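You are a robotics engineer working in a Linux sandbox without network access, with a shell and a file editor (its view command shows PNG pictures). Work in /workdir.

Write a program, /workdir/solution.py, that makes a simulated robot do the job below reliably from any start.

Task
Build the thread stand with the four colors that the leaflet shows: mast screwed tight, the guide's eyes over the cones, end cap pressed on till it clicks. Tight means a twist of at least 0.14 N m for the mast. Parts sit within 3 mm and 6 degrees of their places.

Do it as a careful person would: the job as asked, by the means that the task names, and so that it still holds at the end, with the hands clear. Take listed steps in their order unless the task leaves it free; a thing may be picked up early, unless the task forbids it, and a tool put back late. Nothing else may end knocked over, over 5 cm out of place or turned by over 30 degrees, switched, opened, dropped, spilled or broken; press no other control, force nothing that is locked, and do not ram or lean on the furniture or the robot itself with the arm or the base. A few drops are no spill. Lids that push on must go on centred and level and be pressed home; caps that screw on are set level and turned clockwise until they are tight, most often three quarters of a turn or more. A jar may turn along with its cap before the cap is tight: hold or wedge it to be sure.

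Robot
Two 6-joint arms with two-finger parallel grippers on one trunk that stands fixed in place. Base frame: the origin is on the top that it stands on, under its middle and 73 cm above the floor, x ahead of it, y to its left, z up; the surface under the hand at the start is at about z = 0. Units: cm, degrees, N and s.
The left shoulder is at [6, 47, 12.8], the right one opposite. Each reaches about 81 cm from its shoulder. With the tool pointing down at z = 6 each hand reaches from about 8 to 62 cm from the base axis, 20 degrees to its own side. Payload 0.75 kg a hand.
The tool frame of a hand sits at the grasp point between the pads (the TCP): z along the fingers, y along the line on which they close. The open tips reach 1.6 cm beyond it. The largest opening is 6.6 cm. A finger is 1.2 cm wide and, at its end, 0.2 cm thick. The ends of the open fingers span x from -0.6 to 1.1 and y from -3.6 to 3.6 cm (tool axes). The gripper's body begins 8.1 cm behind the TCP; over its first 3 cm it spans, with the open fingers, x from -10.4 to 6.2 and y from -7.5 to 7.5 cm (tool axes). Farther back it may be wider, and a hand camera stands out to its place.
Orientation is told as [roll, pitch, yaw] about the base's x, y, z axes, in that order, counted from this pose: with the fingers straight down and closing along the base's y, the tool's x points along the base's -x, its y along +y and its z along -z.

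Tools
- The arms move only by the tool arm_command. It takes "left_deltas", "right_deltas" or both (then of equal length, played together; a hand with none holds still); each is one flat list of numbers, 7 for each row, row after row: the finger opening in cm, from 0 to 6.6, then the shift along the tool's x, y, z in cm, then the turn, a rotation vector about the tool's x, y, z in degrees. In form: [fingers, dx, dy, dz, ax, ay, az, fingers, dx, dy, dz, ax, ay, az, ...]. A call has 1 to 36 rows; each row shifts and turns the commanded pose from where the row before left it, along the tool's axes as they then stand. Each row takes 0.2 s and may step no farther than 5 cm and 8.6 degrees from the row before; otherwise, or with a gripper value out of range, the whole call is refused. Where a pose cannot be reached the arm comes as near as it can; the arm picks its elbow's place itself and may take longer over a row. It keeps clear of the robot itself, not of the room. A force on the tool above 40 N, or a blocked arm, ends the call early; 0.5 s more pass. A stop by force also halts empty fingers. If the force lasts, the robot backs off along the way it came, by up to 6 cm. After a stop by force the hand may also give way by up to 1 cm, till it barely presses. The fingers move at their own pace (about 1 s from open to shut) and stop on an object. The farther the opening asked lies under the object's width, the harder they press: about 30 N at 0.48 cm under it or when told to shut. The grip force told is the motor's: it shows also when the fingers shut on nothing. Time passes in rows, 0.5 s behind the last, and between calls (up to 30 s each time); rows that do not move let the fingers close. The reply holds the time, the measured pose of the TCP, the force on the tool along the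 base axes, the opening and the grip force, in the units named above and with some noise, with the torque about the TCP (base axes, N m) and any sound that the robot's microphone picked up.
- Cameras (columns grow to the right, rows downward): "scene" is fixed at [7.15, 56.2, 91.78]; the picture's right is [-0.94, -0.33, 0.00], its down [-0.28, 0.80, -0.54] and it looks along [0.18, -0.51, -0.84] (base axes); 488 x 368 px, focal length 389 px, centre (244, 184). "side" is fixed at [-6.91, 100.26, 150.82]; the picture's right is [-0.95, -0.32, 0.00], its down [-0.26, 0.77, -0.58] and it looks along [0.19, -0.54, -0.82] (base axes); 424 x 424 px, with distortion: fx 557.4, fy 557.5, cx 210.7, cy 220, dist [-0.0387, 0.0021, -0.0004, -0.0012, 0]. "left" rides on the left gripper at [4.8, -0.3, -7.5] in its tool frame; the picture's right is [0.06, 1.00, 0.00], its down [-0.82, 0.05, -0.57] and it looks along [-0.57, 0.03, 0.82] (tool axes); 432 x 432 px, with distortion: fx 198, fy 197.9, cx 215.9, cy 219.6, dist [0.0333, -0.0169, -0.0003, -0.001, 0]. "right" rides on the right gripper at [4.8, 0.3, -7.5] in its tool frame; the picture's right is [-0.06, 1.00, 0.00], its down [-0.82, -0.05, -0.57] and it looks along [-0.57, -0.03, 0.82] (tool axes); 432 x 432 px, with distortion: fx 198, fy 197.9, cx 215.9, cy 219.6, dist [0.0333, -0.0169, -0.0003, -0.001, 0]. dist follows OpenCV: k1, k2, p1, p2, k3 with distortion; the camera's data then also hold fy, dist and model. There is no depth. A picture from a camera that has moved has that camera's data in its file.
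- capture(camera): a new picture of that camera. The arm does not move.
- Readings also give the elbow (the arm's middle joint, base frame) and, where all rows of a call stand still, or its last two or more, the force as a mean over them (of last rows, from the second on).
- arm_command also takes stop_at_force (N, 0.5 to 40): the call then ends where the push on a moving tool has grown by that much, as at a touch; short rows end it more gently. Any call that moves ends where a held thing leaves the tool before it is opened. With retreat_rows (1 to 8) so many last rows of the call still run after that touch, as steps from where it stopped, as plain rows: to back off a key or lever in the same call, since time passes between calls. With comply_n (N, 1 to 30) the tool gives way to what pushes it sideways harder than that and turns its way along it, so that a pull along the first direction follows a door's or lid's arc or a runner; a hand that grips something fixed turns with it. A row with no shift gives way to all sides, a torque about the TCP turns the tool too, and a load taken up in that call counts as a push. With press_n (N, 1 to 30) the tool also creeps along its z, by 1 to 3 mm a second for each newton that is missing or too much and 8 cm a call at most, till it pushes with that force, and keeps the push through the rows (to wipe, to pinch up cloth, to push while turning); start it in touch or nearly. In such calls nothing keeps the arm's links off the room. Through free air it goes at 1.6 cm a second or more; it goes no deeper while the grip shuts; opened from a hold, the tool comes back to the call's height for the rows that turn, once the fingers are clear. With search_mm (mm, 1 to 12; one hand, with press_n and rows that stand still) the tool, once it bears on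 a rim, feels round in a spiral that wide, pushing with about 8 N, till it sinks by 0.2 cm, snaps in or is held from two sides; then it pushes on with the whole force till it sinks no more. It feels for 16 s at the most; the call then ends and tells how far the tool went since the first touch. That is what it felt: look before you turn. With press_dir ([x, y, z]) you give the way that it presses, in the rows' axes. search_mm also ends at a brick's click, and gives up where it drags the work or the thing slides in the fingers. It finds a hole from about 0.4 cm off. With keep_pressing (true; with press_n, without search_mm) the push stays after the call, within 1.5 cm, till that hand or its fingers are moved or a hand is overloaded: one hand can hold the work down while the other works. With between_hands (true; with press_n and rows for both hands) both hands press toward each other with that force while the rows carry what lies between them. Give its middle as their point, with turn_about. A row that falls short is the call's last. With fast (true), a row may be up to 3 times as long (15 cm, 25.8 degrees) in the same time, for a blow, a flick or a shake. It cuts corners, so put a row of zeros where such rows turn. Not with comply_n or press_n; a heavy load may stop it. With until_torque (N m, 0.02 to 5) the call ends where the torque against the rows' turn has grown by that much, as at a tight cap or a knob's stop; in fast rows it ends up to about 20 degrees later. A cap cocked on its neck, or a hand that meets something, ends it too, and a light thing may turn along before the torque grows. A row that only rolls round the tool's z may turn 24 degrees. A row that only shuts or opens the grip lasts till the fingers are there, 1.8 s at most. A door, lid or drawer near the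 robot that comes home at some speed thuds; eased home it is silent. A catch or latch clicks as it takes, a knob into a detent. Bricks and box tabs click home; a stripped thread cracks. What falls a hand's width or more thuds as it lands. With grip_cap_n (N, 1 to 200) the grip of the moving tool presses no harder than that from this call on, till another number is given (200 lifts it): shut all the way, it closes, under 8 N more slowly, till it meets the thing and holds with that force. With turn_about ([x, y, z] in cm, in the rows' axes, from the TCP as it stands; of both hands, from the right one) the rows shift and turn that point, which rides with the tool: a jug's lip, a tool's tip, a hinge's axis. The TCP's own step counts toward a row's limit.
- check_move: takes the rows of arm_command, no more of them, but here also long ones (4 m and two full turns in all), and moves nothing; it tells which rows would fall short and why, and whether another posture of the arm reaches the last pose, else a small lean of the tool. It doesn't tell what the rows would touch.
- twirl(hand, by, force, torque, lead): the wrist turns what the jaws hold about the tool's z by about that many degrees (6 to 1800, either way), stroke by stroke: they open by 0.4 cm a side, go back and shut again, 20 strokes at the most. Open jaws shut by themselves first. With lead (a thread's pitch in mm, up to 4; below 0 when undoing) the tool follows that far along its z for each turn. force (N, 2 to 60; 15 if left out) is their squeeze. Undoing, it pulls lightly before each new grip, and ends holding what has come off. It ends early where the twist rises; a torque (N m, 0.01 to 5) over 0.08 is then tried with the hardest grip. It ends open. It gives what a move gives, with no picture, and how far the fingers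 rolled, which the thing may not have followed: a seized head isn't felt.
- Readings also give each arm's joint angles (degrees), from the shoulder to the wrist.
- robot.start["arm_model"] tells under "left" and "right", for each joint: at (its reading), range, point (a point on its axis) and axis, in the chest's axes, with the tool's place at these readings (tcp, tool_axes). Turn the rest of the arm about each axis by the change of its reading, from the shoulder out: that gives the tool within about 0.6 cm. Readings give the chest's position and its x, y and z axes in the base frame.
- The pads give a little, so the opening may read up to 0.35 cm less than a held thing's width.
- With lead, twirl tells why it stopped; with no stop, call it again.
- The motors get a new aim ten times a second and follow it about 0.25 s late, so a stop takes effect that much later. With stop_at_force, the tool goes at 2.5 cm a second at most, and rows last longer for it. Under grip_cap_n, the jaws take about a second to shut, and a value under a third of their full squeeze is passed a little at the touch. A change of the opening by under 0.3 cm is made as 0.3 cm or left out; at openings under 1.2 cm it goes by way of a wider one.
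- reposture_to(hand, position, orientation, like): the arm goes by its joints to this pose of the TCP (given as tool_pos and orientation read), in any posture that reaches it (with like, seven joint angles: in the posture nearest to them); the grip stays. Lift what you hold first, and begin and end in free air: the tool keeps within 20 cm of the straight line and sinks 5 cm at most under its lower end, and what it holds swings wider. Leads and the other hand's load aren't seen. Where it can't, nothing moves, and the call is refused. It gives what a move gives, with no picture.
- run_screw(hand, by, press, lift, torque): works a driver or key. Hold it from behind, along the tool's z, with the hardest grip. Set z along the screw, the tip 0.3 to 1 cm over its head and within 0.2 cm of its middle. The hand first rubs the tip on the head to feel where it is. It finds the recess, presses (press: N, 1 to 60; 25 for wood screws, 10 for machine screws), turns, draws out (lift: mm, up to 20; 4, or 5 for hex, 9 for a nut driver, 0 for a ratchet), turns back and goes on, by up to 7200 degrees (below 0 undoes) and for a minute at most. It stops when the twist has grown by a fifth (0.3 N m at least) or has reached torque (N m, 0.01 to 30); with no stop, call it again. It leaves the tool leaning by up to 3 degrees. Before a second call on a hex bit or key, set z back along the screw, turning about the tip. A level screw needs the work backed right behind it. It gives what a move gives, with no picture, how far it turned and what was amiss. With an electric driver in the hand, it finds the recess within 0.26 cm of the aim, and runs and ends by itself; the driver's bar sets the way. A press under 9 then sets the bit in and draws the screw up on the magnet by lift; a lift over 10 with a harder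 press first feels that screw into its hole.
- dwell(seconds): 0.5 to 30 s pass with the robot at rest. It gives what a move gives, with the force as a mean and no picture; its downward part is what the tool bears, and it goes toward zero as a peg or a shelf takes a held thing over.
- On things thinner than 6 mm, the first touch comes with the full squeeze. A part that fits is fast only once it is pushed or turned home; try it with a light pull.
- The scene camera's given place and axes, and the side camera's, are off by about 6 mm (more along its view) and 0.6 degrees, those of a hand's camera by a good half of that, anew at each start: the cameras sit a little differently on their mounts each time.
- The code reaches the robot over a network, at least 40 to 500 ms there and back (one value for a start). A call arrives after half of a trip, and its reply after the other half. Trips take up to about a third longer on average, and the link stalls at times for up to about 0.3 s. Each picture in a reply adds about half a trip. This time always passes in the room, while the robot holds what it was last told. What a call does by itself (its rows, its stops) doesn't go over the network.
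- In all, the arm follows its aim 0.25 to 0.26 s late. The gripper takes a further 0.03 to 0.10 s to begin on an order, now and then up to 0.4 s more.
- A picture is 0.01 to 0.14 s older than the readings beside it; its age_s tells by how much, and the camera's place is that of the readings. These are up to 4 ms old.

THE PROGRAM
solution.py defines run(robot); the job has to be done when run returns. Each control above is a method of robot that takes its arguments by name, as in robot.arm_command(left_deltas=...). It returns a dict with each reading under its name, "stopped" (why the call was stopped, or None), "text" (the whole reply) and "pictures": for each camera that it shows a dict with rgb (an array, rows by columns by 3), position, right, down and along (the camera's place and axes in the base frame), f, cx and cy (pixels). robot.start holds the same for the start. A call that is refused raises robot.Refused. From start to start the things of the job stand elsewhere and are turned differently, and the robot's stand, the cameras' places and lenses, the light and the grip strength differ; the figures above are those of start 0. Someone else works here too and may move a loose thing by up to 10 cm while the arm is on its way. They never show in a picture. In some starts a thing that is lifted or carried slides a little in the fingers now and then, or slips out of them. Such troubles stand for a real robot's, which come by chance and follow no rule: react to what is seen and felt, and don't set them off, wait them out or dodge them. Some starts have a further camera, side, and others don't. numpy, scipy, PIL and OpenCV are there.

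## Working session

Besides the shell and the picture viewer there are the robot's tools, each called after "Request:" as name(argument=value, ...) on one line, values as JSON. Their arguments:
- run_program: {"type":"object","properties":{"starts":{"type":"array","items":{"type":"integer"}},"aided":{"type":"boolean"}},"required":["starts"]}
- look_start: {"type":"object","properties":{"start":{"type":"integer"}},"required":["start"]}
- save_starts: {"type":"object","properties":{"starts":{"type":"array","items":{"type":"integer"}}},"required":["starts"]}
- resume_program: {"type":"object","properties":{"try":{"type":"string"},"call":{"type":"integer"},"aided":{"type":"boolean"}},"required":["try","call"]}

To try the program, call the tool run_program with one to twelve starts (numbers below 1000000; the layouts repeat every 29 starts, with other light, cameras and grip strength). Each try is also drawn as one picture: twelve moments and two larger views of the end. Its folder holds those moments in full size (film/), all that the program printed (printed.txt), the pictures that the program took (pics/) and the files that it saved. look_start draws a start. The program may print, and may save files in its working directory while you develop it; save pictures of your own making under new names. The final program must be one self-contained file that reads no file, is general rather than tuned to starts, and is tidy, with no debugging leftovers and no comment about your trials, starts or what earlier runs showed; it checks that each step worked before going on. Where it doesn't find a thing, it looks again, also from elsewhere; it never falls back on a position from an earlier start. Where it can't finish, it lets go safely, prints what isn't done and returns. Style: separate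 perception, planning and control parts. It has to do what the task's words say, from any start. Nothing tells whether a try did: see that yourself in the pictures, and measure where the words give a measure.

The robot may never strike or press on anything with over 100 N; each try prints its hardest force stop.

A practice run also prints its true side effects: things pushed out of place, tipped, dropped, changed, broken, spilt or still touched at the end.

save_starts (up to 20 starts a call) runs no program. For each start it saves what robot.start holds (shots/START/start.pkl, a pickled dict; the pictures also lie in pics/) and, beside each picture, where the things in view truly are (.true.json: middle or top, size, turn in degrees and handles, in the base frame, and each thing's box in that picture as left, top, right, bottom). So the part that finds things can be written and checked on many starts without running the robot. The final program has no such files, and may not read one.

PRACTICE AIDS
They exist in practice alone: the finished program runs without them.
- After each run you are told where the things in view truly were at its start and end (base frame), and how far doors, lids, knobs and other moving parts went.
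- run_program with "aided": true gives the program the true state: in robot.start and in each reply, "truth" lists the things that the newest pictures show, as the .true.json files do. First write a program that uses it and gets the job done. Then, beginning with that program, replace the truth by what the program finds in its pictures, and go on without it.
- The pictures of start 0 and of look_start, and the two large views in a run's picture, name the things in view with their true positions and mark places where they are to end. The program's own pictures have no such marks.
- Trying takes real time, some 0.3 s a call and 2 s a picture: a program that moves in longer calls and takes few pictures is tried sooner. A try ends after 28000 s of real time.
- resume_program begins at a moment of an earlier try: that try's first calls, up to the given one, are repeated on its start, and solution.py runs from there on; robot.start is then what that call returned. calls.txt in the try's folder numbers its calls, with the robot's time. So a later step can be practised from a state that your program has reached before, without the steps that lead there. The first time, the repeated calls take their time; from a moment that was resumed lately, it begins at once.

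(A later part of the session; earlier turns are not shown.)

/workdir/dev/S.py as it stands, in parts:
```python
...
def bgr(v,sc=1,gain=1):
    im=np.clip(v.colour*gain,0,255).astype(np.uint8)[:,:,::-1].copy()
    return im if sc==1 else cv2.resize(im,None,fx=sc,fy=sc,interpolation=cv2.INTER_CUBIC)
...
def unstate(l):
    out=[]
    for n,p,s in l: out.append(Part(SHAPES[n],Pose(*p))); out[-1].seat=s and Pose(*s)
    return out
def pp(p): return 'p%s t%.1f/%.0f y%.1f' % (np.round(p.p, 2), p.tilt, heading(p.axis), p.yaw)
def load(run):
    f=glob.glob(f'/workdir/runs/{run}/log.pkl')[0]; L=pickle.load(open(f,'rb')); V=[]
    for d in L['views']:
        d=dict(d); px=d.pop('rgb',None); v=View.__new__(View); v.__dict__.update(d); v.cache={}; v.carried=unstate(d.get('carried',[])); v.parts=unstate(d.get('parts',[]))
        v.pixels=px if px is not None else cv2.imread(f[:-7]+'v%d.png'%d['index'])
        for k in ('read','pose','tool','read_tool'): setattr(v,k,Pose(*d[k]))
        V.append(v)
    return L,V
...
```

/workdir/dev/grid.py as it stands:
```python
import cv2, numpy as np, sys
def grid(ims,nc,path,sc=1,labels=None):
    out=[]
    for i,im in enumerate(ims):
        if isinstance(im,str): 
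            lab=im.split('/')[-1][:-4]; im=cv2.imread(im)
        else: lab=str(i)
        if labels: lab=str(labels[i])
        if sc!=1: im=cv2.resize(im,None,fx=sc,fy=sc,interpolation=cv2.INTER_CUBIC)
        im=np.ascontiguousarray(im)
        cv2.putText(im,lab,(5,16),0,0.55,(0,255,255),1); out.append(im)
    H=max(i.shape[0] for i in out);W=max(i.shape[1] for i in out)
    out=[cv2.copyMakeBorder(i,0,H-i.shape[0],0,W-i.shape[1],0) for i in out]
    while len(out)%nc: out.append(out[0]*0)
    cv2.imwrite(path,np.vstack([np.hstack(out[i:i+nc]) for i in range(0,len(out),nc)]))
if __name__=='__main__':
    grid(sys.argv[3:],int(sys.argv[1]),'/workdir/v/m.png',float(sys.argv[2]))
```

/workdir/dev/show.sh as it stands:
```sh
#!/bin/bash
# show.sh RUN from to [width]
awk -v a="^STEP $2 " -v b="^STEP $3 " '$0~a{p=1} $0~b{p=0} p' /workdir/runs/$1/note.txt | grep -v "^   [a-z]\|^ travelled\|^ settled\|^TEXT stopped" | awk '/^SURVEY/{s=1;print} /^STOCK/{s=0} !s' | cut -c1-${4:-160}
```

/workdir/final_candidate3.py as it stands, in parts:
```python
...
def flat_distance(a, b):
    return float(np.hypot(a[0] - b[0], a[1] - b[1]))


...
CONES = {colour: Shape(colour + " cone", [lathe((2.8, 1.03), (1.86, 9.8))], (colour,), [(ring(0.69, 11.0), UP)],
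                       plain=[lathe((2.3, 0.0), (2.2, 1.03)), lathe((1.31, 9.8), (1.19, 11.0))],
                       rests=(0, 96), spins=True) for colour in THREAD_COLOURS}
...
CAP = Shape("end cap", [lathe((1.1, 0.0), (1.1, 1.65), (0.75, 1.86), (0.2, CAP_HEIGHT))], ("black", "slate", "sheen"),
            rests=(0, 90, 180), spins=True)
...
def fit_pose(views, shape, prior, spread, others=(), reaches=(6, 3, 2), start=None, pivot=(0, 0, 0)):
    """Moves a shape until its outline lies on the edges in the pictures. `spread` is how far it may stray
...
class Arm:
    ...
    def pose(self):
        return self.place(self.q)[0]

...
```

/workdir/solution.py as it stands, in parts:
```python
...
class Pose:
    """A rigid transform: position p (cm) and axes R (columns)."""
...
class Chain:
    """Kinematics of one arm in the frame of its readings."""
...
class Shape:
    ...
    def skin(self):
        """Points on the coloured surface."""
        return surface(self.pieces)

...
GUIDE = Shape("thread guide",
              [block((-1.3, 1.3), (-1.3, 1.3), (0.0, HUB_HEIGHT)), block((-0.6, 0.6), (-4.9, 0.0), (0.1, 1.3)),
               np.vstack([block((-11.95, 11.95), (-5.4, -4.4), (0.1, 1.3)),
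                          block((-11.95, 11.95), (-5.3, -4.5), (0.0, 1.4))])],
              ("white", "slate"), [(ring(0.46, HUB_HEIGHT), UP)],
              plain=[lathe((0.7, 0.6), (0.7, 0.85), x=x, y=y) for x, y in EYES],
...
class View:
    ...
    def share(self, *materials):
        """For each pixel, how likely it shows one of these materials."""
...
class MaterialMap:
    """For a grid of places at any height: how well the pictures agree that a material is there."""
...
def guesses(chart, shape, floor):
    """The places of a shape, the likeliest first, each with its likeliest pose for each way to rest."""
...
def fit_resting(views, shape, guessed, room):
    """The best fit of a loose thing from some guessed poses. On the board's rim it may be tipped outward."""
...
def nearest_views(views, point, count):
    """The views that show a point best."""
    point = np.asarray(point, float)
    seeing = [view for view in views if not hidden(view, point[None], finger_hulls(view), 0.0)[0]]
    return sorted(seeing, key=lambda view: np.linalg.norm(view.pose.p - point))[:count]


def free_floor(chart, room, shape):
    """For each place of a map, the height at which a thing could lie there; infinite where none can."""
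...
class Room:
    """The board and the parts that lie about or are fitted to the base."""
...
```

```bash
cd /workdir && dev/show.sh 072_start195 8 10 175 | grep -v "^  #" | grep -v "^ load\|^ blind" | head -120
```

```text
STEP 8 mast MB 271
PICK mast left lean 22 p[27.79 36.57  2.51] t0.1/152 y89.6 q [ 25. -37. 126.   1.  68.  -3.]
 refit mast v70 1 p[27.74 36.63  2.45] t0.3/-37 y89.6 moved [-0.04  0.06 -0.06] 0.90/147 
INSERT left q [62. 34. 41. -3. 84.  7.]
 refit base v73 1 p[30.34 -3.16  0.91] t0.0/-104 y-90.3 moved [-0.03  0.02 -0.  ] 0.99/90 
FEEL False off [-0.06  0.12] h [0.98 0.74 0.4  0.14 0.07 0.14 0.14 0.04 0.03 0.05 0.04] side [0.26 0.12 0.12 0.22 0.08 0.14 0.12 0.32 0.13 0.07 0.14] Fz 0.8
 refit base v75 1 p[30.37 -3.17  0.91] t0.0/-110 y-90.4 moved [ 0.02 -0.01 -0.  ] 0.98/52 
AIMED [ 0.   -0.04  0.  ]
FEEL False off [-0.07  0.24] h [ 1.06  0.65  0.27  0.09  0.   -0.   -0.02] side [0.08 0.04 0.04 0.08 0.25 0.05 0.39] Fz 9.6
 refit base v77 1 p[30.34 -3.14  0.91] t0.0/-100 y-90.3 moved [-0.03  0.02 -0.  ] 0.99/95 
AIMED [ 0.   -0.04  0.  ]
FEEL True off [ 0.11 -0.08] h [ 0.79  0.76  0.28  0.23  0.12 -0.01 -0.11 -0.31 -0.59] side [0.19 0.07 0.03 0.06 0.16 0.26 0.06 0.13 0.12] Fz 2.1
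LOWER True [-0.23 -0.15 -0.02] F [ 4.9 -9.3  3.4]
THREAD [  0.27  -0.49 -39.63] [ 0.01 -0.06  0.02] [-0.15 -0.14  0.1 ]
EASE True [-0.22 -0.18 -0.01] F [-7.8 12.7 -5.5] elbow 31.27
 refit mast v80 1 p[34.02 -3.07  4.18] t0.3/-108 y62.6 moved [-0.07  0.09 -0.07] 0.83/146 
 refit base v80 1 p[30.37 -3.01  0.91] t0.0/-104 y-90.5 moved [ 0.03  0.13 -0.  ] 0.97/36 
SEATED mast p[ 0.03 -0.1  -0.07] t0.3/-17 y153.1
SCREW
STRADDLE
 refit base v81 1 p[30.39 -3.23  0.91] t0.0/13 y-90.3 moved [ 0.02 -0.22 -0.  ] 0.99/75 
 refit mast v81 1 p[34.01 -3.28  4.21] t0.3/15 y62.8 moved [-0.03  0.    0.02] 0.92/170 
STROKE {'firmly': False} True 0.07
TIGHTEN False right [0.16 0.05 0.02] lean 11.81
STROKE {'firmly': True} False 0.08
STROKE {'firmly': False} True 0.1
TIGHTEN False right [-0.11  0.04  0.06] lean 12.44
STROKE {'firmly': True} False 0.04
STROKE {'firmly': False} False 0.08
STROKE {'firmly': False} False 0.04
STROKE {'firmly': False} True 0.1
TIGHTEN False right [-0.04  0.2   0.05] lean 12.24
STROKE {'firmly': True} False 0.09
STROKE {'firmly': False} True 0.05
TIGHTEN False right [-0.2   0.29  0.08] lean 11.93
STROKE {'firmly': True} False 0.04
STROKE {'firmly': False} False 0.07
STROKE {'firmly': False} True 0.09
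TIGHTEN False right [-0.02  0.16  0.1 ] lean 11.82
STROKE {'firmly': True} False 0.07
STROKE {'firmly': False} True 0.1
TIGHTEN False right [ 0.07 -0.03  0.07] lean 12.28
STROKE {'firmly': True} False 0.05
STROKE {'firmly': False} False 0.05
STROKE {'firmly': False} True 0.1
TIGHTEN False right [-0.22  0.38  0.08] lean 12.97
STROKE {'firmly': True} False 0.03
STROKE {'firmly': False} False 0.03
STROKE {'firmly': False} True 0.05
TIGHTEN False right [-0.21  0.18  0.08] lean 12.0
STROKE {'firmly': True} False 0.07
STROKE {'firmly': False} False 0.11
STROKE {'firmly': False} True 0.07
TIGHTEN True right [-0.13  0.16  0.33] lean 12.05
STROKE {'firmly': True} True 0.05
 refit base v82 1 p[30.37 -3.15  0.91] t0.0/96 y-90.4 moved [-0.02  0.08 -0.  ] 0.91/70 
 refit mast v82 1 p[34.12 -3.32  3.77] t0.2/24 y-90.4 moved [-0.01 -0.14  0.06] 0.79/129 0.79/129 
STEP 9 thread guide MB 271
PICK thread guide right lean 10 p[20.06 -0.29  1.14] t0.6/178 y89.6 q [ 78.  32.  83. -12.  63. -97.]
 refit thread guide v83 1 p[20.06 -0.29  1.14] t0.6/178 y89.6 moved [0. 0. 0.] 0.41/85 0.46/95 FAILED
TROUBLE the thread guide is not where it was ['do', 'fit', 'fetch', 'outer', 'pick']
SURVEY 0
STOCK 14 board [35.03 -3.19 -0.35] 
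TROUBLE there is no thread guide that can be brought to its seat ['persist', 'do', 'fit', 'fetch', 'grasp']
SURVEY 1
STOCK 15 board [35.03 -3.19 -0.35] 
PICK thread guide right lean 0 p[41.66 -5.06  0.93] t0.1/11 y95.5 q [48. 53. 43.  0. 84. 42.]
 refit thread guide v116 1 p[41.7  -4.99  0.71] t0.8/-178 y95.8 moved [ 0.04  0.06 -0.22] 0.98/302 
PUTDOWN right p[ 40.8  -19.21   2.61] t179.5/65 y179.5
 refit thread guide v119 1 p[ 38.01 -19.33   0.86] t0.0/-45 y90.3 moved [ 0.09 -0.08 -0.04] 0.96/293 
PICK thread guide right lean 20 p[ 38.01 -19.33   0.86] t0.0/-45 y90.3 q [34. 37. 76. 11. 84. 31.]
 refit thread guide v120 1 p[ 38.   -19.32   0.86] t0.0/-142 y90.3 moved [-0.01  0.01 -0.  ] 0.95/284 
INSERT right q [  68.   26.   51.  -20.   95. -115.]
 refit base v123 1 p[30.42 -3.17  0.9 ] t0.0/85 y-90.2 moved [ 0.03  0.03 -0.  ] 0.97/33 
 refit mast v123 1 p[34.   -3.28  3.74] t0.5/-5 y-90.2 moved [-0.16  0.05 -0.02] 0.76/91 0.76/91 
FEEL True off [ 0.02 -0.05] h [ 0.92  0.55  0.3   0.07  0.13  0.01 -0.01 -0.2  -0.37 -0.97] side [0.14 0.05 0.13 0.11 0.06 0.06 0.05 0.08 0.06 0.06] Fz -3.3
LOWER True [-0.11 -0.01  0.02] F [ 5.5 12.8  4.5]
EASE True [-0.11 -0.03  0.05] F [-0.3 -0.9 -2. ] elbow 50.78
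 refit thread guide v126 1 p[34.27 -3.22 23.76] t4.1/-180 y-90.5 moved [0.08 0.09 0.07] 0.98/256 
 refit base v126 1 p[30.4  -3.18  0.9 ] t0.0/-38 y-90.3 moved [-0.01 -0.01  0.  ] 0.99/70 
SEATED thread guide p[0.02 0.11 0.1 ] t4.1/-90 y-0.2
```

```bash
cd /workdir && grep -n "^STOCK\|^   thread guide\|^SURVEY\|^CALIB\|^STEP 9" runs/072_start195/note.txt | cut -c1-120; cat src/50_find.py; grep -n "def take_stock" -A62 solution.py
```

```text
10:CALIB 0.99
11:STOCK 15 board [34.98 -3.18 -0.4 ] 
25:   thread guide p[20.06 -0.29  1.14] t0.6/178 y89.6 
710:STEP 9 thread guide MB 271
717:SURVEY 0
737:STOCK 14 board [35.03 -3.19 -0.35] 
754:SURVEY 1
775:STOCK 15 board [35.03 -3.19 -0.35] 
790:   thread guide p[41.66 -5.06  0.93] t0.1/11 y95.5
1186:SURVEY 0
1201:STOCK 14 board [35.04 -3.18 -0.34] 
1215:   thread guide p[34.03 -3.39 23.77] t4.3/-176 y-90.6
1324:SURVEY 1
1342:STOCK 15 board [35.05 -3.18 -0.34] 
1356:   thread guide p[34.09 -3.29 23.78] t5.9/177 y-90.5 
# ======================================================================================
# Perception: finding things
# ======================================================================================
def ground_height(board, points):
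    """Height of the board or the table under each point."""
    return BOARD_TOP * (np.abs(board.local(points)[..., :2]) < BOARD_HALF + 0.3).all(-1)


def clear_pixels(view, others=()):
    """Which pixels show neither the fingers nor one of these parts."""
    mask = np.ones(view.size[::-1], np.uint8)
    for corners, _ in blockers(view, others):
        sides = np.linspace(corners, np.roll(corners, -1, 0), 8, axis=1).reshape(-1, 2) / view.focal[0]
        outline = view.project(view.pose(np.c_[sides, np.ones(len(sides))]))
        cv2.fillPoly(mask, [np.round(outline).astype(np.int32)], 0)
    return grow(mask, -4)


class MaterialMap:
    """For a grid of places at any height: how well the pictures agree that a material is there."""
    STEP = 0.7

    def __init__(self, views, low, high, others=()):
        self.views, self.clear = views, [clear_pixels(view, others) for view in views]
        self.grid = np.stack(np.meshgrid(*(np.arange(a, b, self.STEP) for a, b in zip(low, high)), indexing="ij"), -1)
        self.pixels, self.maps = {}, {}

    def _sights(self, z):
        if z not in self.pixels:
            points = np.dstack([self.grid, np.full(self.grid.shape[:2], z)]).reshape(-1, 3)
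            self.pixels[z] = []
            for view, clear in zip(self.views, self.clear):
                uv = view.project(points)
                u, v = np.clip(np.round(uv), 0, view.size - 1).astype(np.int16).T
                far = np.linalg.norm(points - view.pose.p, axis=-1)
                weight = view.inside(uv) * clear[v, u] * np.clip(1.6 - far / 45, 0, 1)
                seen = weight > 0
                self.pixels[z].append((seen, v[seen], u[seen], weight[seen].astype(np.float32)))
        return self.pixels[z]

    def level(self, materials, z):
        key = (materials, round(z / self.STEP) * self.STEP)
        if key not in self.maps:
            votes, voters = np.zeros((2, self.grid[..., 0].size), np.float32)
            for view, (seen, v, u, weight) in zip(self.views, self._sights(key[1])):
                votes[seen] += view.share(*materials)[v, u] * weight
                voters[seen] += weight
            self.maps[key] = (votes / (voters + 0.15)).reshape(self.grid.shape[:2])
        return self.maps[key]

    def match(self, materials, points):
        """For each place of the grid, the mean agreement at these points when shifted there."""
        total = np.zeros(self.grid.shape[:2], np.float32)
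        for x, y, z in points:
            shift = np.array([[1, 0, -y / self.STEP], [0, 1, -x / self.STEP]])
            total += cv2.warpAffine(self.level(materials, z), shift, total.shape[::-1], flags=cv2.INTER_NEAREST)
        return total / len(points)


def rest_poses(shape):
    """The ways in which a shape can lie on level ground, with its middle over the origin."""
    for tilt in shape.rests:
        for yaw in [0] if shape.spins and tilt % 180 == 0 else range(0, 360, 20 if shape.spins else 6):
            turn = rot(UP * yaw) @ rot([0, tilt, 0])
            yield Pose(-np.r_[(turn @ shape.middle)[:2], (shape.corners @ turn[2]).min()], turn)


def guesses(chart, shape, floor):
    """The places of a shape, the likeliest first, each with its likeliest pose for each way to rest."""
    skin = shape.skin[::len(shape.skin) // 70 + 1]
    poses, scores = list(rest_poses(shape)), []
    for pose in poses:
        points = pose(skin)
        around = np.vstack([points + 1.6 * way for way in np.vstack([ring(1.0, 0.0, count=6), UP])])
        around = around[shape.distances(pose.local(around), coloured=True) > 1.1]
        around = around[::len(around) // 40 + 1]
        score = np.zeros(floor.shape)
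        for z in np.unique(floor[np.isfinite(floor)]):
            agreement = (chart.match(shape.materials, points + UP * z)
                         - 0.6 * chart.match(shape.materials, around + UP * z))
            score[floor == z] = agreement[floor == z]
        scores.append(score)
    scores = np.array(scores)
    kinds = np.array([(round(pose.tilt), heading(pose.R[:, 1])) for pose in poses])
    while scores.max() > 0.1:
        place = np.unravel_index(scores.argmax(), scores.shape)[1:]
        near = np.linalg.norm(chart.grid - chart.grid[place], axis=-1) < 3.5
        local, options = scores[:, near], []
        while local.max() > 0.55 * scores.max():
            k, i = np.unravel_index(local.argmax(), local.shape)
            options.append(poses[k].shifted(np.r_[chart.grid[near][i], floor[near][i]]))
            local[(kinds[:, 0] == kinds[k, 0]) & (np.abs(wrap(kinds[:, 1] - kinds[k, 1])) < 70)] = -1
        scores[:, near] = -1
        yield options


def lies_level(shape, pose, board):
    """Whether a thing rests wholly on the board or wholly on the table, in one of its usual ways."""
    corners = pose(shape.corners)
    foot = corners[corners[:, 2] < corners[:, 2].min() + 0.7]
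    ground = ground_height(board, np.vstack([foot + way for way in ring(0.4, 0.0, count=4)]))
    return (np.ptp(ground) == 0 and abs(corners[:, 2].min() - ground[0]) < 0.2
            and min(abs(pose.tilt - rest) for rest in shape.rests) < 3)


def rest_spread(shape, pose, board):
    """How far a resting thing may be from a guessed pose. On level ground it can't tilt or sink."""
    if not lies_level(shape, pose, board):
        tilt = 3 if shape is BASE else 12
        return tilt, tilt, 10, 1.0, 1.0, 0.5
    if 45 < pose.tilt < 135:
        return 0.3, 0.3, 15, 1.0, 1.0, 0.05
    return 0.05, 0.05, 0.05 if shape.spins else 5, 1.0, 1.0, 0.03


def fit_resting(views, shape, guessed, room):
    """The best fit of a loose thing from some guessed poses. On the board's rim it may be tipped outward."""
    fits = []
    for pose in guessed:
        at = room.board.local(pose(shape.middle))[:2]
        outward = room.board.R[:, :2] @ (np.sign(at) * (np.abs(at) > BOARD_HALF - 2.5))
        tipped = shape.spins and outward.any() and not lies_level(shape, pose, room.board)
        for angle in (0, 15, 30) if tipped else (0,):
            start = pose.turned(cross(UP, unit(outward)) * angle, pose(shape.middle))
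            fits.append(fit_pose(views, shape, start, rest_spread(shape, start, room.board), room.parts, (8, 5, 3, 2)))
            fits[-1].grade += 0.02 * (pose.tilt < 45)
    return best_fit(fits)


def nearest_views(views, point, count):
    """The views that show a point best."""
    point = np.asarray(point, float)
    seeing = [view for view in views if not hidden(view, point[None], finger_hulls(view), 0.0)[0]]
    return sorted(seeing, key=lambda view: np.linalg.norm(view.pose.p - point))[:count]


def free_floor(chart, room, shape):
    """For each place of a map, the height at which a thing could lie there; infinite where none can."""
    places = np.dstack([chart.grid, np.zeros(chart.grid.shape[:2])]).reshape(-1, 3)
    floor = ground_height(room.board, places)
    places[:, 2] = floor + 1.0
    if shape is LEAFLET:
        floor[room.board.local(places)[:, 0] < BOARD_HALF[0]] = np.inf
    floor[TRUNK.distances(places) < 1] = np.inf
    for foot in room.feet:
        floor[np.linalg.norm((places - foot)[:, :2], axis=1) < 13] = np.inf
    for part in room.parts:
        floor[part.shape.distances(part.pose.local(places)) < (2.0 if part.shape is LEAFLET else 0.7)] = np.inf
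    return floor.reshape(chart.grid.shape[:2])


def find_parts(chart, room, shape, count):
    """Fits of up to `count` things of a shape that the room doesn't hold yet, the best first."""
    def is_new(pose):
        return all(flat_distance(pose(shape.middle), fit.pose(shape.middle)) > 3.5 for fit in fits)

    fits = []
    places = (options for options in guesses(chart, shape, free_floor(chart, room, shape)) if is_new(options[0]))
    for options in itertools.islice(places, count + 8):
        fit = fit_resting(nearest_views(chart.views, options[0](shape.skin.mean(0)), 7), shape, options, room)
        if fit.holds(0.62) and is_new(fit.pose):
            fits.append(fit)
        if sum(fit.share > 0.8 for fit in fits) >= count:
            break
    return sorted(fits, key=lambda fit: -fit.grade)[:count]


def read_colours(views, leaflet, others):
    """The cone colour that the leaflet shows for each pin, or None if the views leave a doubt."""
    patch = np.array(list(itertools.product((-0.15, 0.15), (-0.4, 0.0, 0.4))))
    known = np.log(np.array([MATERIALS[colour][0] for colour in THREAD_COLOURS]) + 10.0)
    costs = []
    for cones, papers in zip(LEAFLET_CONES, LEAFLET_PAPER):
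        seen = []
        for cone, paper, view in ((c, p, view) for c, p in zip(cones, papers) for view in views):
            points = leaflet(on_leaflet(np.array([cone, paper])[:, None] + patch))
            uv = view.project(points)
            size = np.linalg.norm(uv[0, 3] - uv[0, 0]) / 0.3
            if size > 2.5 and not hidden(view, points.reshape(-1, 3), blockers(view, others), 6.0).any():
                ink, white = sample(view.colour, uv).mean(1)
                seen.append((size, np.log(ink / white * PAPER_WHITE + 10)))
        if len(seen) < 2:
            return None
        off = np.median([colour for _, colour in sorted(seen, key=lambda s: -s[0])[:5]], axis=0) - known
        light = off.mean(1, keepdims=True)
        costs.append(np.sum(((off - light) / 0.08) ** 2, 1) + (light[:, 0] / 0.3) ** 2)
    orders = sorted((sum(cost[k] for cost, k in zip(costs, order)), order)
                    for order in itertools.permutations(range(len(THREAD_COLOURS)), len(PINS)))
    return [THREAD_COLOURS[k] for k in orders[0][1]] if orders[1][0] > orders[0][0] + 10 else None
1298:    def take_stock(self, views, held=(), step=None):
1299-        """Keeps the parts that the views bear out and searches them for the rest. The part of the
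1300-        step that is under way may be on its pin, or may have rolled toward the robot."""
1301-        def missing(shape):
1302-            return INVENTORY[shape] - len(self.all(shape)) - held.count(shape)
1303-
1304-        self.parts = [part for part in self.parts if self._confirm(part, views)]
1305-        middle = self.board.p[1]
1306-        chart = MaterialMap(views, (1 if step else 8, middle - 62), (72, middle + 62))
1307-        for shape in INVENTORY:
1308-            if step and shape is step.shape and missing(shape):
1309-                self._find_on_pin(views, shape, step.stations(self.one(BASE).pose))
1310-            if not missing(shape):
1311-                continue
1312-            if shape is BASE:
1313-                self._find_base(chart)
1314-            elif shape is MAST:
1315-                for block in self.all(PEG_BLOCK):
1316-                    self._find_on_pin(views, MAST, [block.pose.raised(PEG_BLOCK_TOP)])
1317-            else:
1318-                self.parts += [Part(shape, fit.pose) for fit in find_parts(chart, self, shape, missing(shape))]
1319-
1320-
1321-# ======================================================================================
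1322-# Planning: postures and free paths
1323-# ======================================================================================
1324-EASY_POSTURE = np.array([[-150, 150], [-95, 64], [20, 170], [-130, 130], [14, 118], [-165, 165]])
1325-POSTURE_MARGIN = np.array([6, 6, 12, 6, 6, 6])
1326-BACK_OFF = 6.0
1327-CLEARANCE = 0.8  # of a hand at work
1328-
1329-
1330-def segment_distance(points, a, b):
1331-    along = np.clip((points - a) @ (b - a) / ((b - a) @ (b - a)), 0, 1)
1332-    return np.linalg.norm(points - a - along[:, None] * (b - a), axis=1).min(initial=99.0)
1333-
1334-
1335-def strain(q):
1336-    """How awkward a posture is: a stretched elbow, a twisted or straight wrist and joints near their limits."""
1337-    spare = np.minimum(q - EASY_POSTURE[:, 0], EASY_POSTURE[:, 1] - q) / POSTURE_MARGIN
1338-    return ((max(0, 45 - q[2]) / 10) ** 2 + (q[3] / 45) ** 2 + (max(0, 30 - q[4]) / 8) ** 2 + (q[5] / 110) ** 2
1339-            + 16 * max(0, 1 - spare.min()) ** 2)
1340-
1341-
1342-def joint_distance(a, b):
1343-    """About how far, in cm, the hand goes between two postures."""
1344-    return np.abs((b - a) * [0.9, 0.9, 0.7, 0.35, 0.4, 0.25]).max(-1)
1345-
1346-
1347-def joint_path(corners):
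1348-    steps = [np.linspace(a, b, int(joint_distance(a, b) / 1.2) + 2)[1:] for a, b in zip(corners, corners[1:])]
1349-    return np.vstack([corners[0]] + steps)
1350-
1351-
1352-def joint_steps(path, parts):
1353-    """A path with each of its steps cut into parts."""
1354-    return np.vstack([np.linspace(a, b, parts, endpoint=False) for a, b in zip(path, path[1:])])
1355-
1356-
1357-class Space:
1358-    """The room as one arm meets it, with what that arm carries."""
1359-
1360-    def __init__(self, room, arm, opening, load=None, ignore=None, extra=()):
```

```bash
cd /workdir/dev && cat > t152.py <<'E'
from S import *
L,V=load('072_start195')
class Cal: pass
def room_of(L,parts,board):
    c=Cal(); c.board=board; c.chains={h:Chain(L['start'],h) for h in('left','right')}; r=Room(c); r.parts=parts; return r
n,s=L['marks']['step0']; parts=unstate(s['parts']); views=[v for v in V if v.call<=n]; print(len(views))
board=[Pose(*v.board) for v in V if hasattr(v,'board')][0]
room=room_of(L,[p for p in parts if p.shape is not GUIDE],board)
chart=MaterialMap(views,(8,board.p[1]-62),(72,board.p[1]+62))
for o in itertools.islice(guesses(chart,GUIDE,free_floor(chart,room,GUIDE)),14):
    f=fit_resting(nearest_views(views,o[0](GUIDE.skin.mean(0)),7),GUIDE,o,room); print(pp(o[0]),len(o),'->',pp(f.pose),'%.2f/%d'%(f.share,f.count))
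print(GUIDE.materials)
ims=[]
for v in views[:10]:
    a=bgr(v,1,1.2); w=(v.share(*GUIDE.materials)*255).astype(np.uint8); ims.append(np.vstack([a,np.dstack([w]*3)]))
im=np.vstack([np.hstack(ims[:5]),np.hstack(ims[5:])]); cv2.imwrite('/workdir/v/g195.png',cv2.resize(im,None,fx=.8,fy=.8,interpolation=cv2.INTER_AREA))
E
python3 t152.py; sed -n 368,392p ../solution.py; grep -n "def balance" -A25 ../solution.py; grep -n "def white_gains\|gains" ../solution.py
```

```text
18
p[41.69 -5.27  0.9 ] t0.0/0 y96.0 3 -> p[41.59 -5.04  1.  ] t0.8/-72 y96.1 0.62/397
p[51.31 -4.    0.9 ] t0.0/0 y-84.0 4 -> p[51.12 -4.08  0.16] t9.7/-1 y-83.6 0.51/273
p[51.31 -0.5   0.9 ] t0.0/0 y-84.0 3 -> p[51.23 -0.36  1.53] t9.4/-174 y-84.4 0.44/255
p[52.01 -7.5   0.  ] t0.0/0 y-84.0 3 -> p[52.35 -8.4   0.42] t3.4/-144 y-83.3 0.42/234
p[20.68 -5.68  0.9 ] t0.0/0 y90.0 1 -> p[20.07 -5.96  1.37] t2.9/104 y90.1 0.62/362
p[20.68 -0.08  0.9 ] t0.0/0 y90.0 1 -> p[20.06 -0.31  1.14] t0.6/178 y89.6 0.66/355
p[42.39 -8.77  0.9 ] t0.0/0 y96.0 3 -> p[42.12 -8.51  0.31] t6.7/-172 y95.7 0.36/201
p[41.69 -1.77  0.9 ] t0.0/0 y96.0 3 -> p[41.48 -2.54  0.39] t7.2/-174 y95.6 0.37/229
p[50.61  3.    0.9 ] t0.0/0 y-84.0 3 -> p[50.57  2.58  0.93] t2.0/-3 y-84.3 0.31/175
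p[ 42.39 -12.27   0.9 ] t0.0/0 y96.0 4 -> p[ 52.49 -12.03   1.15] t7.0/-159 y-82.9 0.33/190
p[ 20.68 -13.38   0.9 ] t0.0/0 y90.0 2 -> p[ 20.2  -13.37   0.82] t7.8/157 y90.2 0.39/272
p[40.99  1.73  0.9 ] t0.0/0 y96.0 3 -> p[41.14  1.43  0.26] t8.7/-164 y96.5 0.25/168
p[20.68 -9.18  0.9 ] t0.0/0 y90.0 2 -> p[20.2  -9.07  0.6 ] t7.9/161 y90.1 0.53/341
p[20.68  3.42  0.9 ] t0.0/0 y90.0 2 -> p[20.09  3.23  1.12] t0.8/175 y89.7 0.50/319
('white', 'slate')

# Balanced colour, how far its hue strays, and how much darker and lighter it gets (log scale).
MATERIALS = {
    "board": ((70, 104, 86), 0.07, 0.4, 0.2),
    "table": ((171, 163, 132), 0.04, 0.3, 0.2),
    "yellow": ((142, 109, 26), 0.25, 0.4, 0.3),
    "beige": ((134, 115, 82), 0.06, 0.3, 0.25),
    "red": ((111, 32, 26), 0.2, 0.4, 0.4),
    "blue": ((32, 44, 71), 0.12, 0.4, 0.3),
    "white": ((165, 163, 156), 0.05, 0.25, 0.4),
    "slate": ((60, 61, 63), 0.05, 0.25, 0.25),
    "black": ((28, 28, 27), 0.08, 0.8, 0.2),
}


def sample(image, uv):
    """Bilinear look-up of an image at an array of pixel positions."""
    flat = np.asarray(uv, np.float32).reshape(-1, 2)
    count = len(flat)
    flat = np.vstack([flat, np.zeros((256 - count % 256, 2), np.float32)]).reshape(-1, 256, 2)
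    values = cv2.remap(image, flat, None, cv2.INTER_LINEAR, borderMode=cv2.BORDER_REPLICATE)
    return values.reshape((-1,) + image.shape[2:])[:count].reshape(np.shape(uv)[:-1] + image.shape[2:])


def blur(image, sigma):
494:    def balance(self, gains):
495-        """Takes out exposure and colour cast by the board's green, or else with the gains given."""
496-        bare = grow(self.green(), -2)
497-        if bare.sum() > 1500:
498-            pixels = self.rgb[bare]
499-            lit = pixels[pixels[:, 1] >= np.percentile(pixels[:, 1], 40)]
500-            gains = BOARD_COLOUR / np.median(lit, axis=0)
501-        self.gains = gains
502-        return gains
503-
504-    def tone(self):
505-        """The picture on a scale in which equal steps are about equally telling."""
506-        if "tone" not in self.cache:
507-            level = self.colour.mean(2, keepdims=True)
508-            self.cache["tone"] = (0.5 * self.colour + 1.5 * (self.colour - level)) / 60.0
509-        return self.cache["tone"]
510-
511-    def light(self):
512-        """For each pixel, how likely it shows a lit face and not a hole."""
513-        if "light" not in self.cache:
514-            self.cache["light"] = np.clip((self.colour[..., 0] - 60) / 70, 0, 1)
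515-        return self.cache["light"]
516-
517-    def share(self, *materials):
518-        """For each pixel, how likely it shows one of these materials."""
519-        if "materials" not in self.cache:
436:        self.pixels, self.gains = np.asarray(picture["rgb"], np.uint8), np.ones(3)
454:        return self.pixels * self.gains.astype(np.float32)
494:    def balance(self, gains):
495:        """Takes out exposure and colour cast by the board's green, or else with the gains given."""
500:            gains = BOARD_COLOUR / np.median(lit, axis=0)
501:        self.gains = gains
502:        return gains
787:    """Outlines of the parts against which a shape doesn't stand out."""
880:    that also counts how closely they do, and its support: what speaks for it less what speaks against it."""
1800:    mast's socket shows against a plain patch of the base; the best first."""
1926:        self.gains = {hand: np.ones(3) for hand in ("left", "right")}
1983:        self.gains[arm.hand] = view.balance(self.gains[arm.hand])
```

View /workdir/v/g195.png

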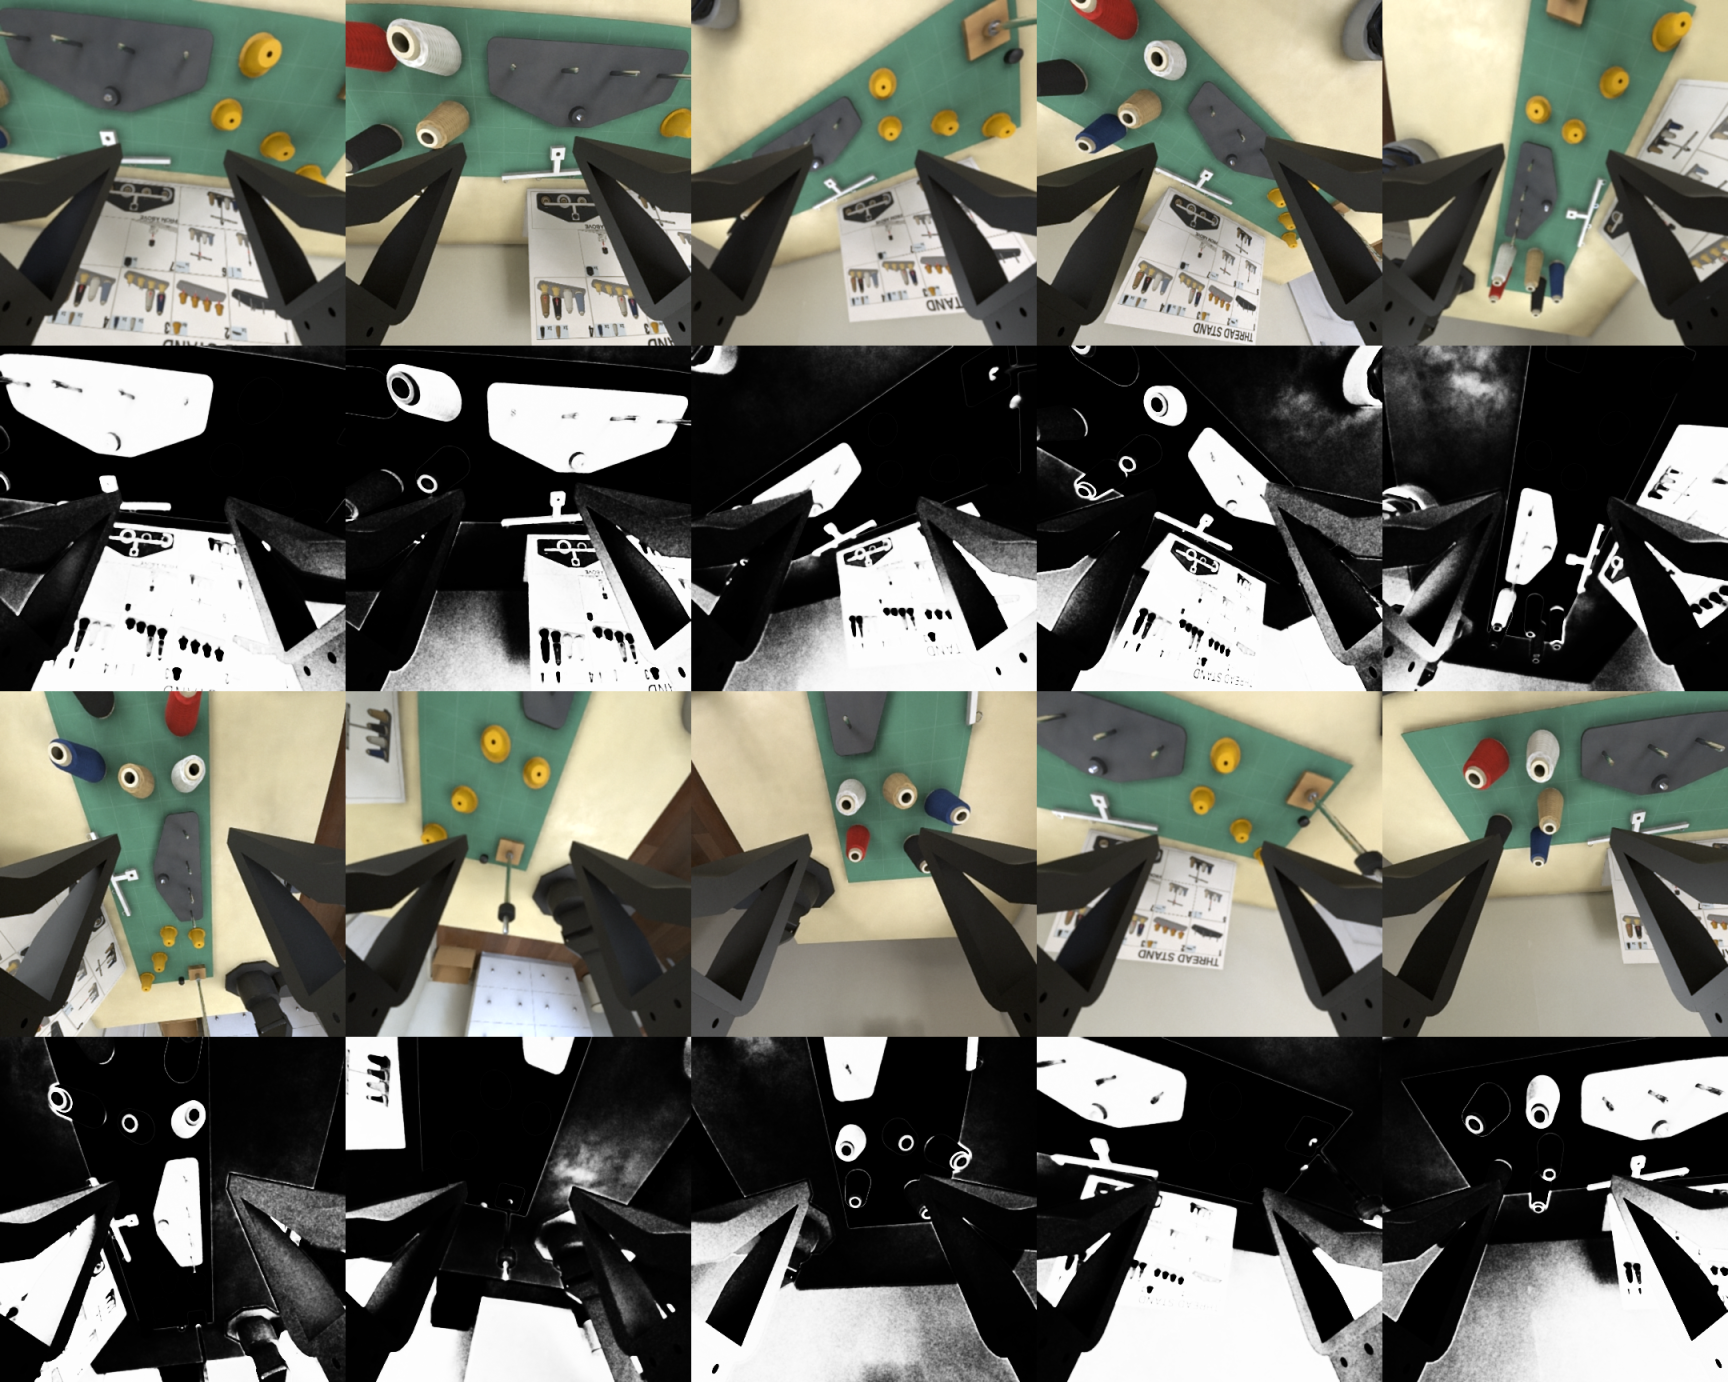

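```bash
cd /workdir/dev && nproc && cat > t153.py <<'E'
from S import *
class Cal: pass
def room_of(L,parts,board):
    c=Cal(); c.board=board; c.chains={h:Chain(L['start'],h) for h in('left','right')}; r=Room(c); r.parts=parts; return r
def singly(views,shape,pose,room):
    return [fit_pose([v],shape,pose,(1,1,1,.3,.3,.3),room.parts,(3,2)) for v in views]
for run in sys.argv[1:]:
    try: L,V=load(run)
    except Exception: continue
    if 'step0' not in L['marks']: continue
    n,s=L['marks']['step0']; parts=unstate(s['parts']); views=[v for v in V if v.call<=n]
    if len(views)<10: continue
    board=[Pose(*v.board) for v in V if hasattr(v,'board')][0]
    room=room_of(L,[p for p in parts if p.shape is not GUIDE],board)
    chart=MaterialMap(views,(8,board.p[1]-62),(72,board.p[1]+62)); out=[]
    for o in itertools.islice(guesses(chart,GUIDE,free_floor(chart,room,GUIDE)),9):
        vs=nearest_views(views,o[0](GUIDE.skin.mean(0)),7)
        f=fit_resting(vs,GUIDE,o,room); ss=singly(vs,GUIDE,f.pose,room); out.append((f.share,np.median([x.share for x in ss]) if ss else 0,f.pose.p))
    first=out[0]; rest=[o for o in out[1:] if flat_distance(o[2],first[2])>3.5]
    oth=' '.join('%s %.2f/%.2f'%(p.shape.name[-4:],*(lambda vs:(fit_resting(vs,p.shape,[p.pose],room_of(L,[q for q in parts if q is not p],board)).share,np.median([x.share for x in singly(vs,p.shape,p.pose,room_of(L,[q for q in parts if q is not p],board))])))(nearest_views(views,p.middle,7))) for p in parts if p.shape in (CAP,CONES['white'],CONES['black']))
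    print(run[:3],run[9:],'first %.2f/%.2f'%first[:2],'others %.2f/%.2f'%(max([o[0] for o in rest]+[0]),max([o[1] for o in rest]+[0])),oth,flush=True)
E
ls -d ../runs/0{48,50,53,68,70,72}_start* | xargs -n1 basename | OMP_NUM_THREADS=1 timeout 560 xargs -n3 -P4 python3 t153.py | sort -k4
```

```text
2
053 21 first 0.61/0.51 others 0.60/0.66 cone 0.91/0.91 cone 0.99/0.99  cap 0.98/0.95
072 195 first 0.62/0.57 others 0.66/0.70 cone 0.90/0.90 cone 1.00/0.99  cap 0.90/0.91
053 1 first 0.64/0.65 others 0.51/0.53 cone 0.92/0.95 cone 0.85/0.89  cap 0.99/0.95
050 162 first 0.67/0.61 others 0.50/0.52 cone 0.84/0.90 cone 0.96/0.97  cap 0.97/0.95
050 159 first 0.68/0.77 others 0.58/0.56 cone 0.83/0.79 cone 0.98/0.97  cap 0.96/0.94
053 11 first 0.69/0.59 others 0.56/0.55 cone 0.85/0.88 cone 0.97/0.97  cap 0.99/0.95
048 145 first 0.70/0.59 others 0.46/0.51 cone 0.84/0.93 cone 0.94/0.97  cap 0.93/0.94
050 164 first 0.70/0.59 others 0.58/0.58 cone 0.85/0.89 cone 0.91/0.95  cap 0.96/0.94
048 148 first 0.70/0.70 others 0.58/0.53 cone 0.80/0.80 cone 0.99/0.99  cap 0.93/0.94
050 157 first 0.71/0.60 others 0.56/0.53 cone 0.87/0.90 cone 0.95/0.95  cap 0.96/0.95
048 155 first 0.71/0.62 others 0.50/0.57 cone 0.94/0.91 cone 0.87/0.92  cap 0.98/0.95
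072 205 first 0.72/0.58 others 0.57/0.54 cone 0.81/0.85 cone 0.94/0.95  cap 0.94/0.92
070 166 first 0.72/0.71 others 0.61/0.66 cone 0.88/0.89 cone 0.98/0.99  cap 0.94/0.94
068 170 first 0.73/0.67 others 0.55/0.62 cone 0.88/0.85 cone 0.96/0.99  cap 0.99/0.95
048 146 first 0.73/0.68 others 0.45/0.56 cone 0.93/0.95 cone 0.91/0.96  cap 0.99/0.95
048 147 first 0.73/0.69 others 0.57/0.60 cone 0.88/0.89 cone 0.99/0.98  cap 0.98/0.93
070 164 first 0.73/0.76 others 0.58/0.58 cone 0.84/0.89 cone 0.93/0.97  cap 0.95/0.90
048 153 first 0.74/0.62 others 0.55/0.54 cone 0.90/0.90 cone 0.90/0.89  cap 0.94/0.94
053 9 first 0.74/0.62 others 0.57/0.62 cone 0.84/0.88 cone 0.77/0.75  cap 0.99/0.95
050 166 first 0.74/0.71 others 0.61/0.61 cone 0.88/0.89 cone 0.98/0.99  cap 0.94/0.95
050 161 first 0.75/0.61 others 0.57/0.52 cone 0.91/0.90 cone 1.00/0.99  cap 0.87/0.88
068 161 first 0.75/0.63 others 0.56/0.52 cone 0.91/0.93 cone 0.99/0.99  cap 0.86/0.79
053 18 first 0.76/0.58 others 0.59/0.61 cone 0.85/0.89 cone 0.99/0.98  cap 0.91/0.94
053 4 first 0.76/0.71 others 0.62/0.77 cone 0.87/0.92 cone 0.94/0.96  cap 0.99/0.95
050 169 first 0.76/0.73 others 0.61/0.64 cone 0.81/0.89 cone 1.00/0.99  cap 0.99/0.95
048 152 first 0.76/0.77 others 0.53/0.57 cone 0.88/0.93 cone 0.90/0.96  cap 0.98/0.95
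068 25 first 0.77/0.65 others 0.61/0.63 cone 0.88/0.85 cone 0.96/0.99  cap 0.99/0.95
050 160 first 0.77/0.66 others 0.54/0.56 cone 0.88/0.86 cone 0.88/0.94  cap 0.92/0.94
068 179 first 0.77/0.68 others 0.58/0.58 cone 0.90/0.89 cone 1.00/0.99  cap 0.98/0.94
048 154 first 0.77/0.68 others 0.63/0.70 cone 0.84/0.88 cone 0.96/0.94  cap 0.97/0.95
050 163 first 0.77/0.75 others 0.61/0.58 cone 0.89/0.93 cone 0.99/0.98  cap 0.92/0.94
068 177 first 0.77/0.84 others 0.58/0.80 cone 0.75/0.74 cone 0.99/0.99  cap 0.97/0.94
053 12 first 0.78/0.65 others 0.63/0.67 cone 0.92/0.91 cone 1.00/0.98  cap 0.96/0.95
068 173 first 0.78/0.68 others 0.57/0.53 cone 0.90/0.90 cone 0.96/0.96  cap 0.97/0.94
070 190 first 0.78/0.69 others 0.59/0.62 cone 0.86/0.91 cone 0.93/0.94  cap 0.87/0.87
050 158 first 0.79/0.66 others 0.54/0.56 cone 0.92/0.91 cone 1.00/0.99  cap 0.99/0.95
048 151 first 0.79/0.76 others 0.52/0.55 cone 0.81/0.80 cone 0.92/0.93  cap 0.99/0.96
048 156 first 0.79/0.82 others 0.51/0.54 cone 0.91/0.91 cone 0.98/0.97  cap 0.96/0.95
053 23 first 0.79/0.83 others 0.52/0.59 cone 0.92/0.90 cone 0.93/0.92  cap 0.97/0.94
050 165 first 0.79/0.86 others 0.69/0.72 cone 0.93/0.94 cone 1.00/0.98  cap 0.99/0.96
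048 150 first 0.80/0.70 others 0.55/0.57 cone 0.92/0.93 cone 0.99/0.99  cap 0.99/0.94
053 25 first 0.80/0.71 others 0.61/0.64 cone 0.89/0.88 cone 0.96/0.99  cap 0.99/0.95
053 5 first 0.82/0.77 others 0.54/0.58 cone 0.92/0.91 cone 0.93/0.94  cap 0.99/0.94
048 149 first 0.82/0.84 others 0.62/0.79 cone 0.81/0.86 cone 0.99/0.99  cap 0.99/0.95
050 168 first 0.84/0.90 others 0.59/0.62 cone 0.93/0.90 cone 0.99/0.98  cap 0.93/0.94
```

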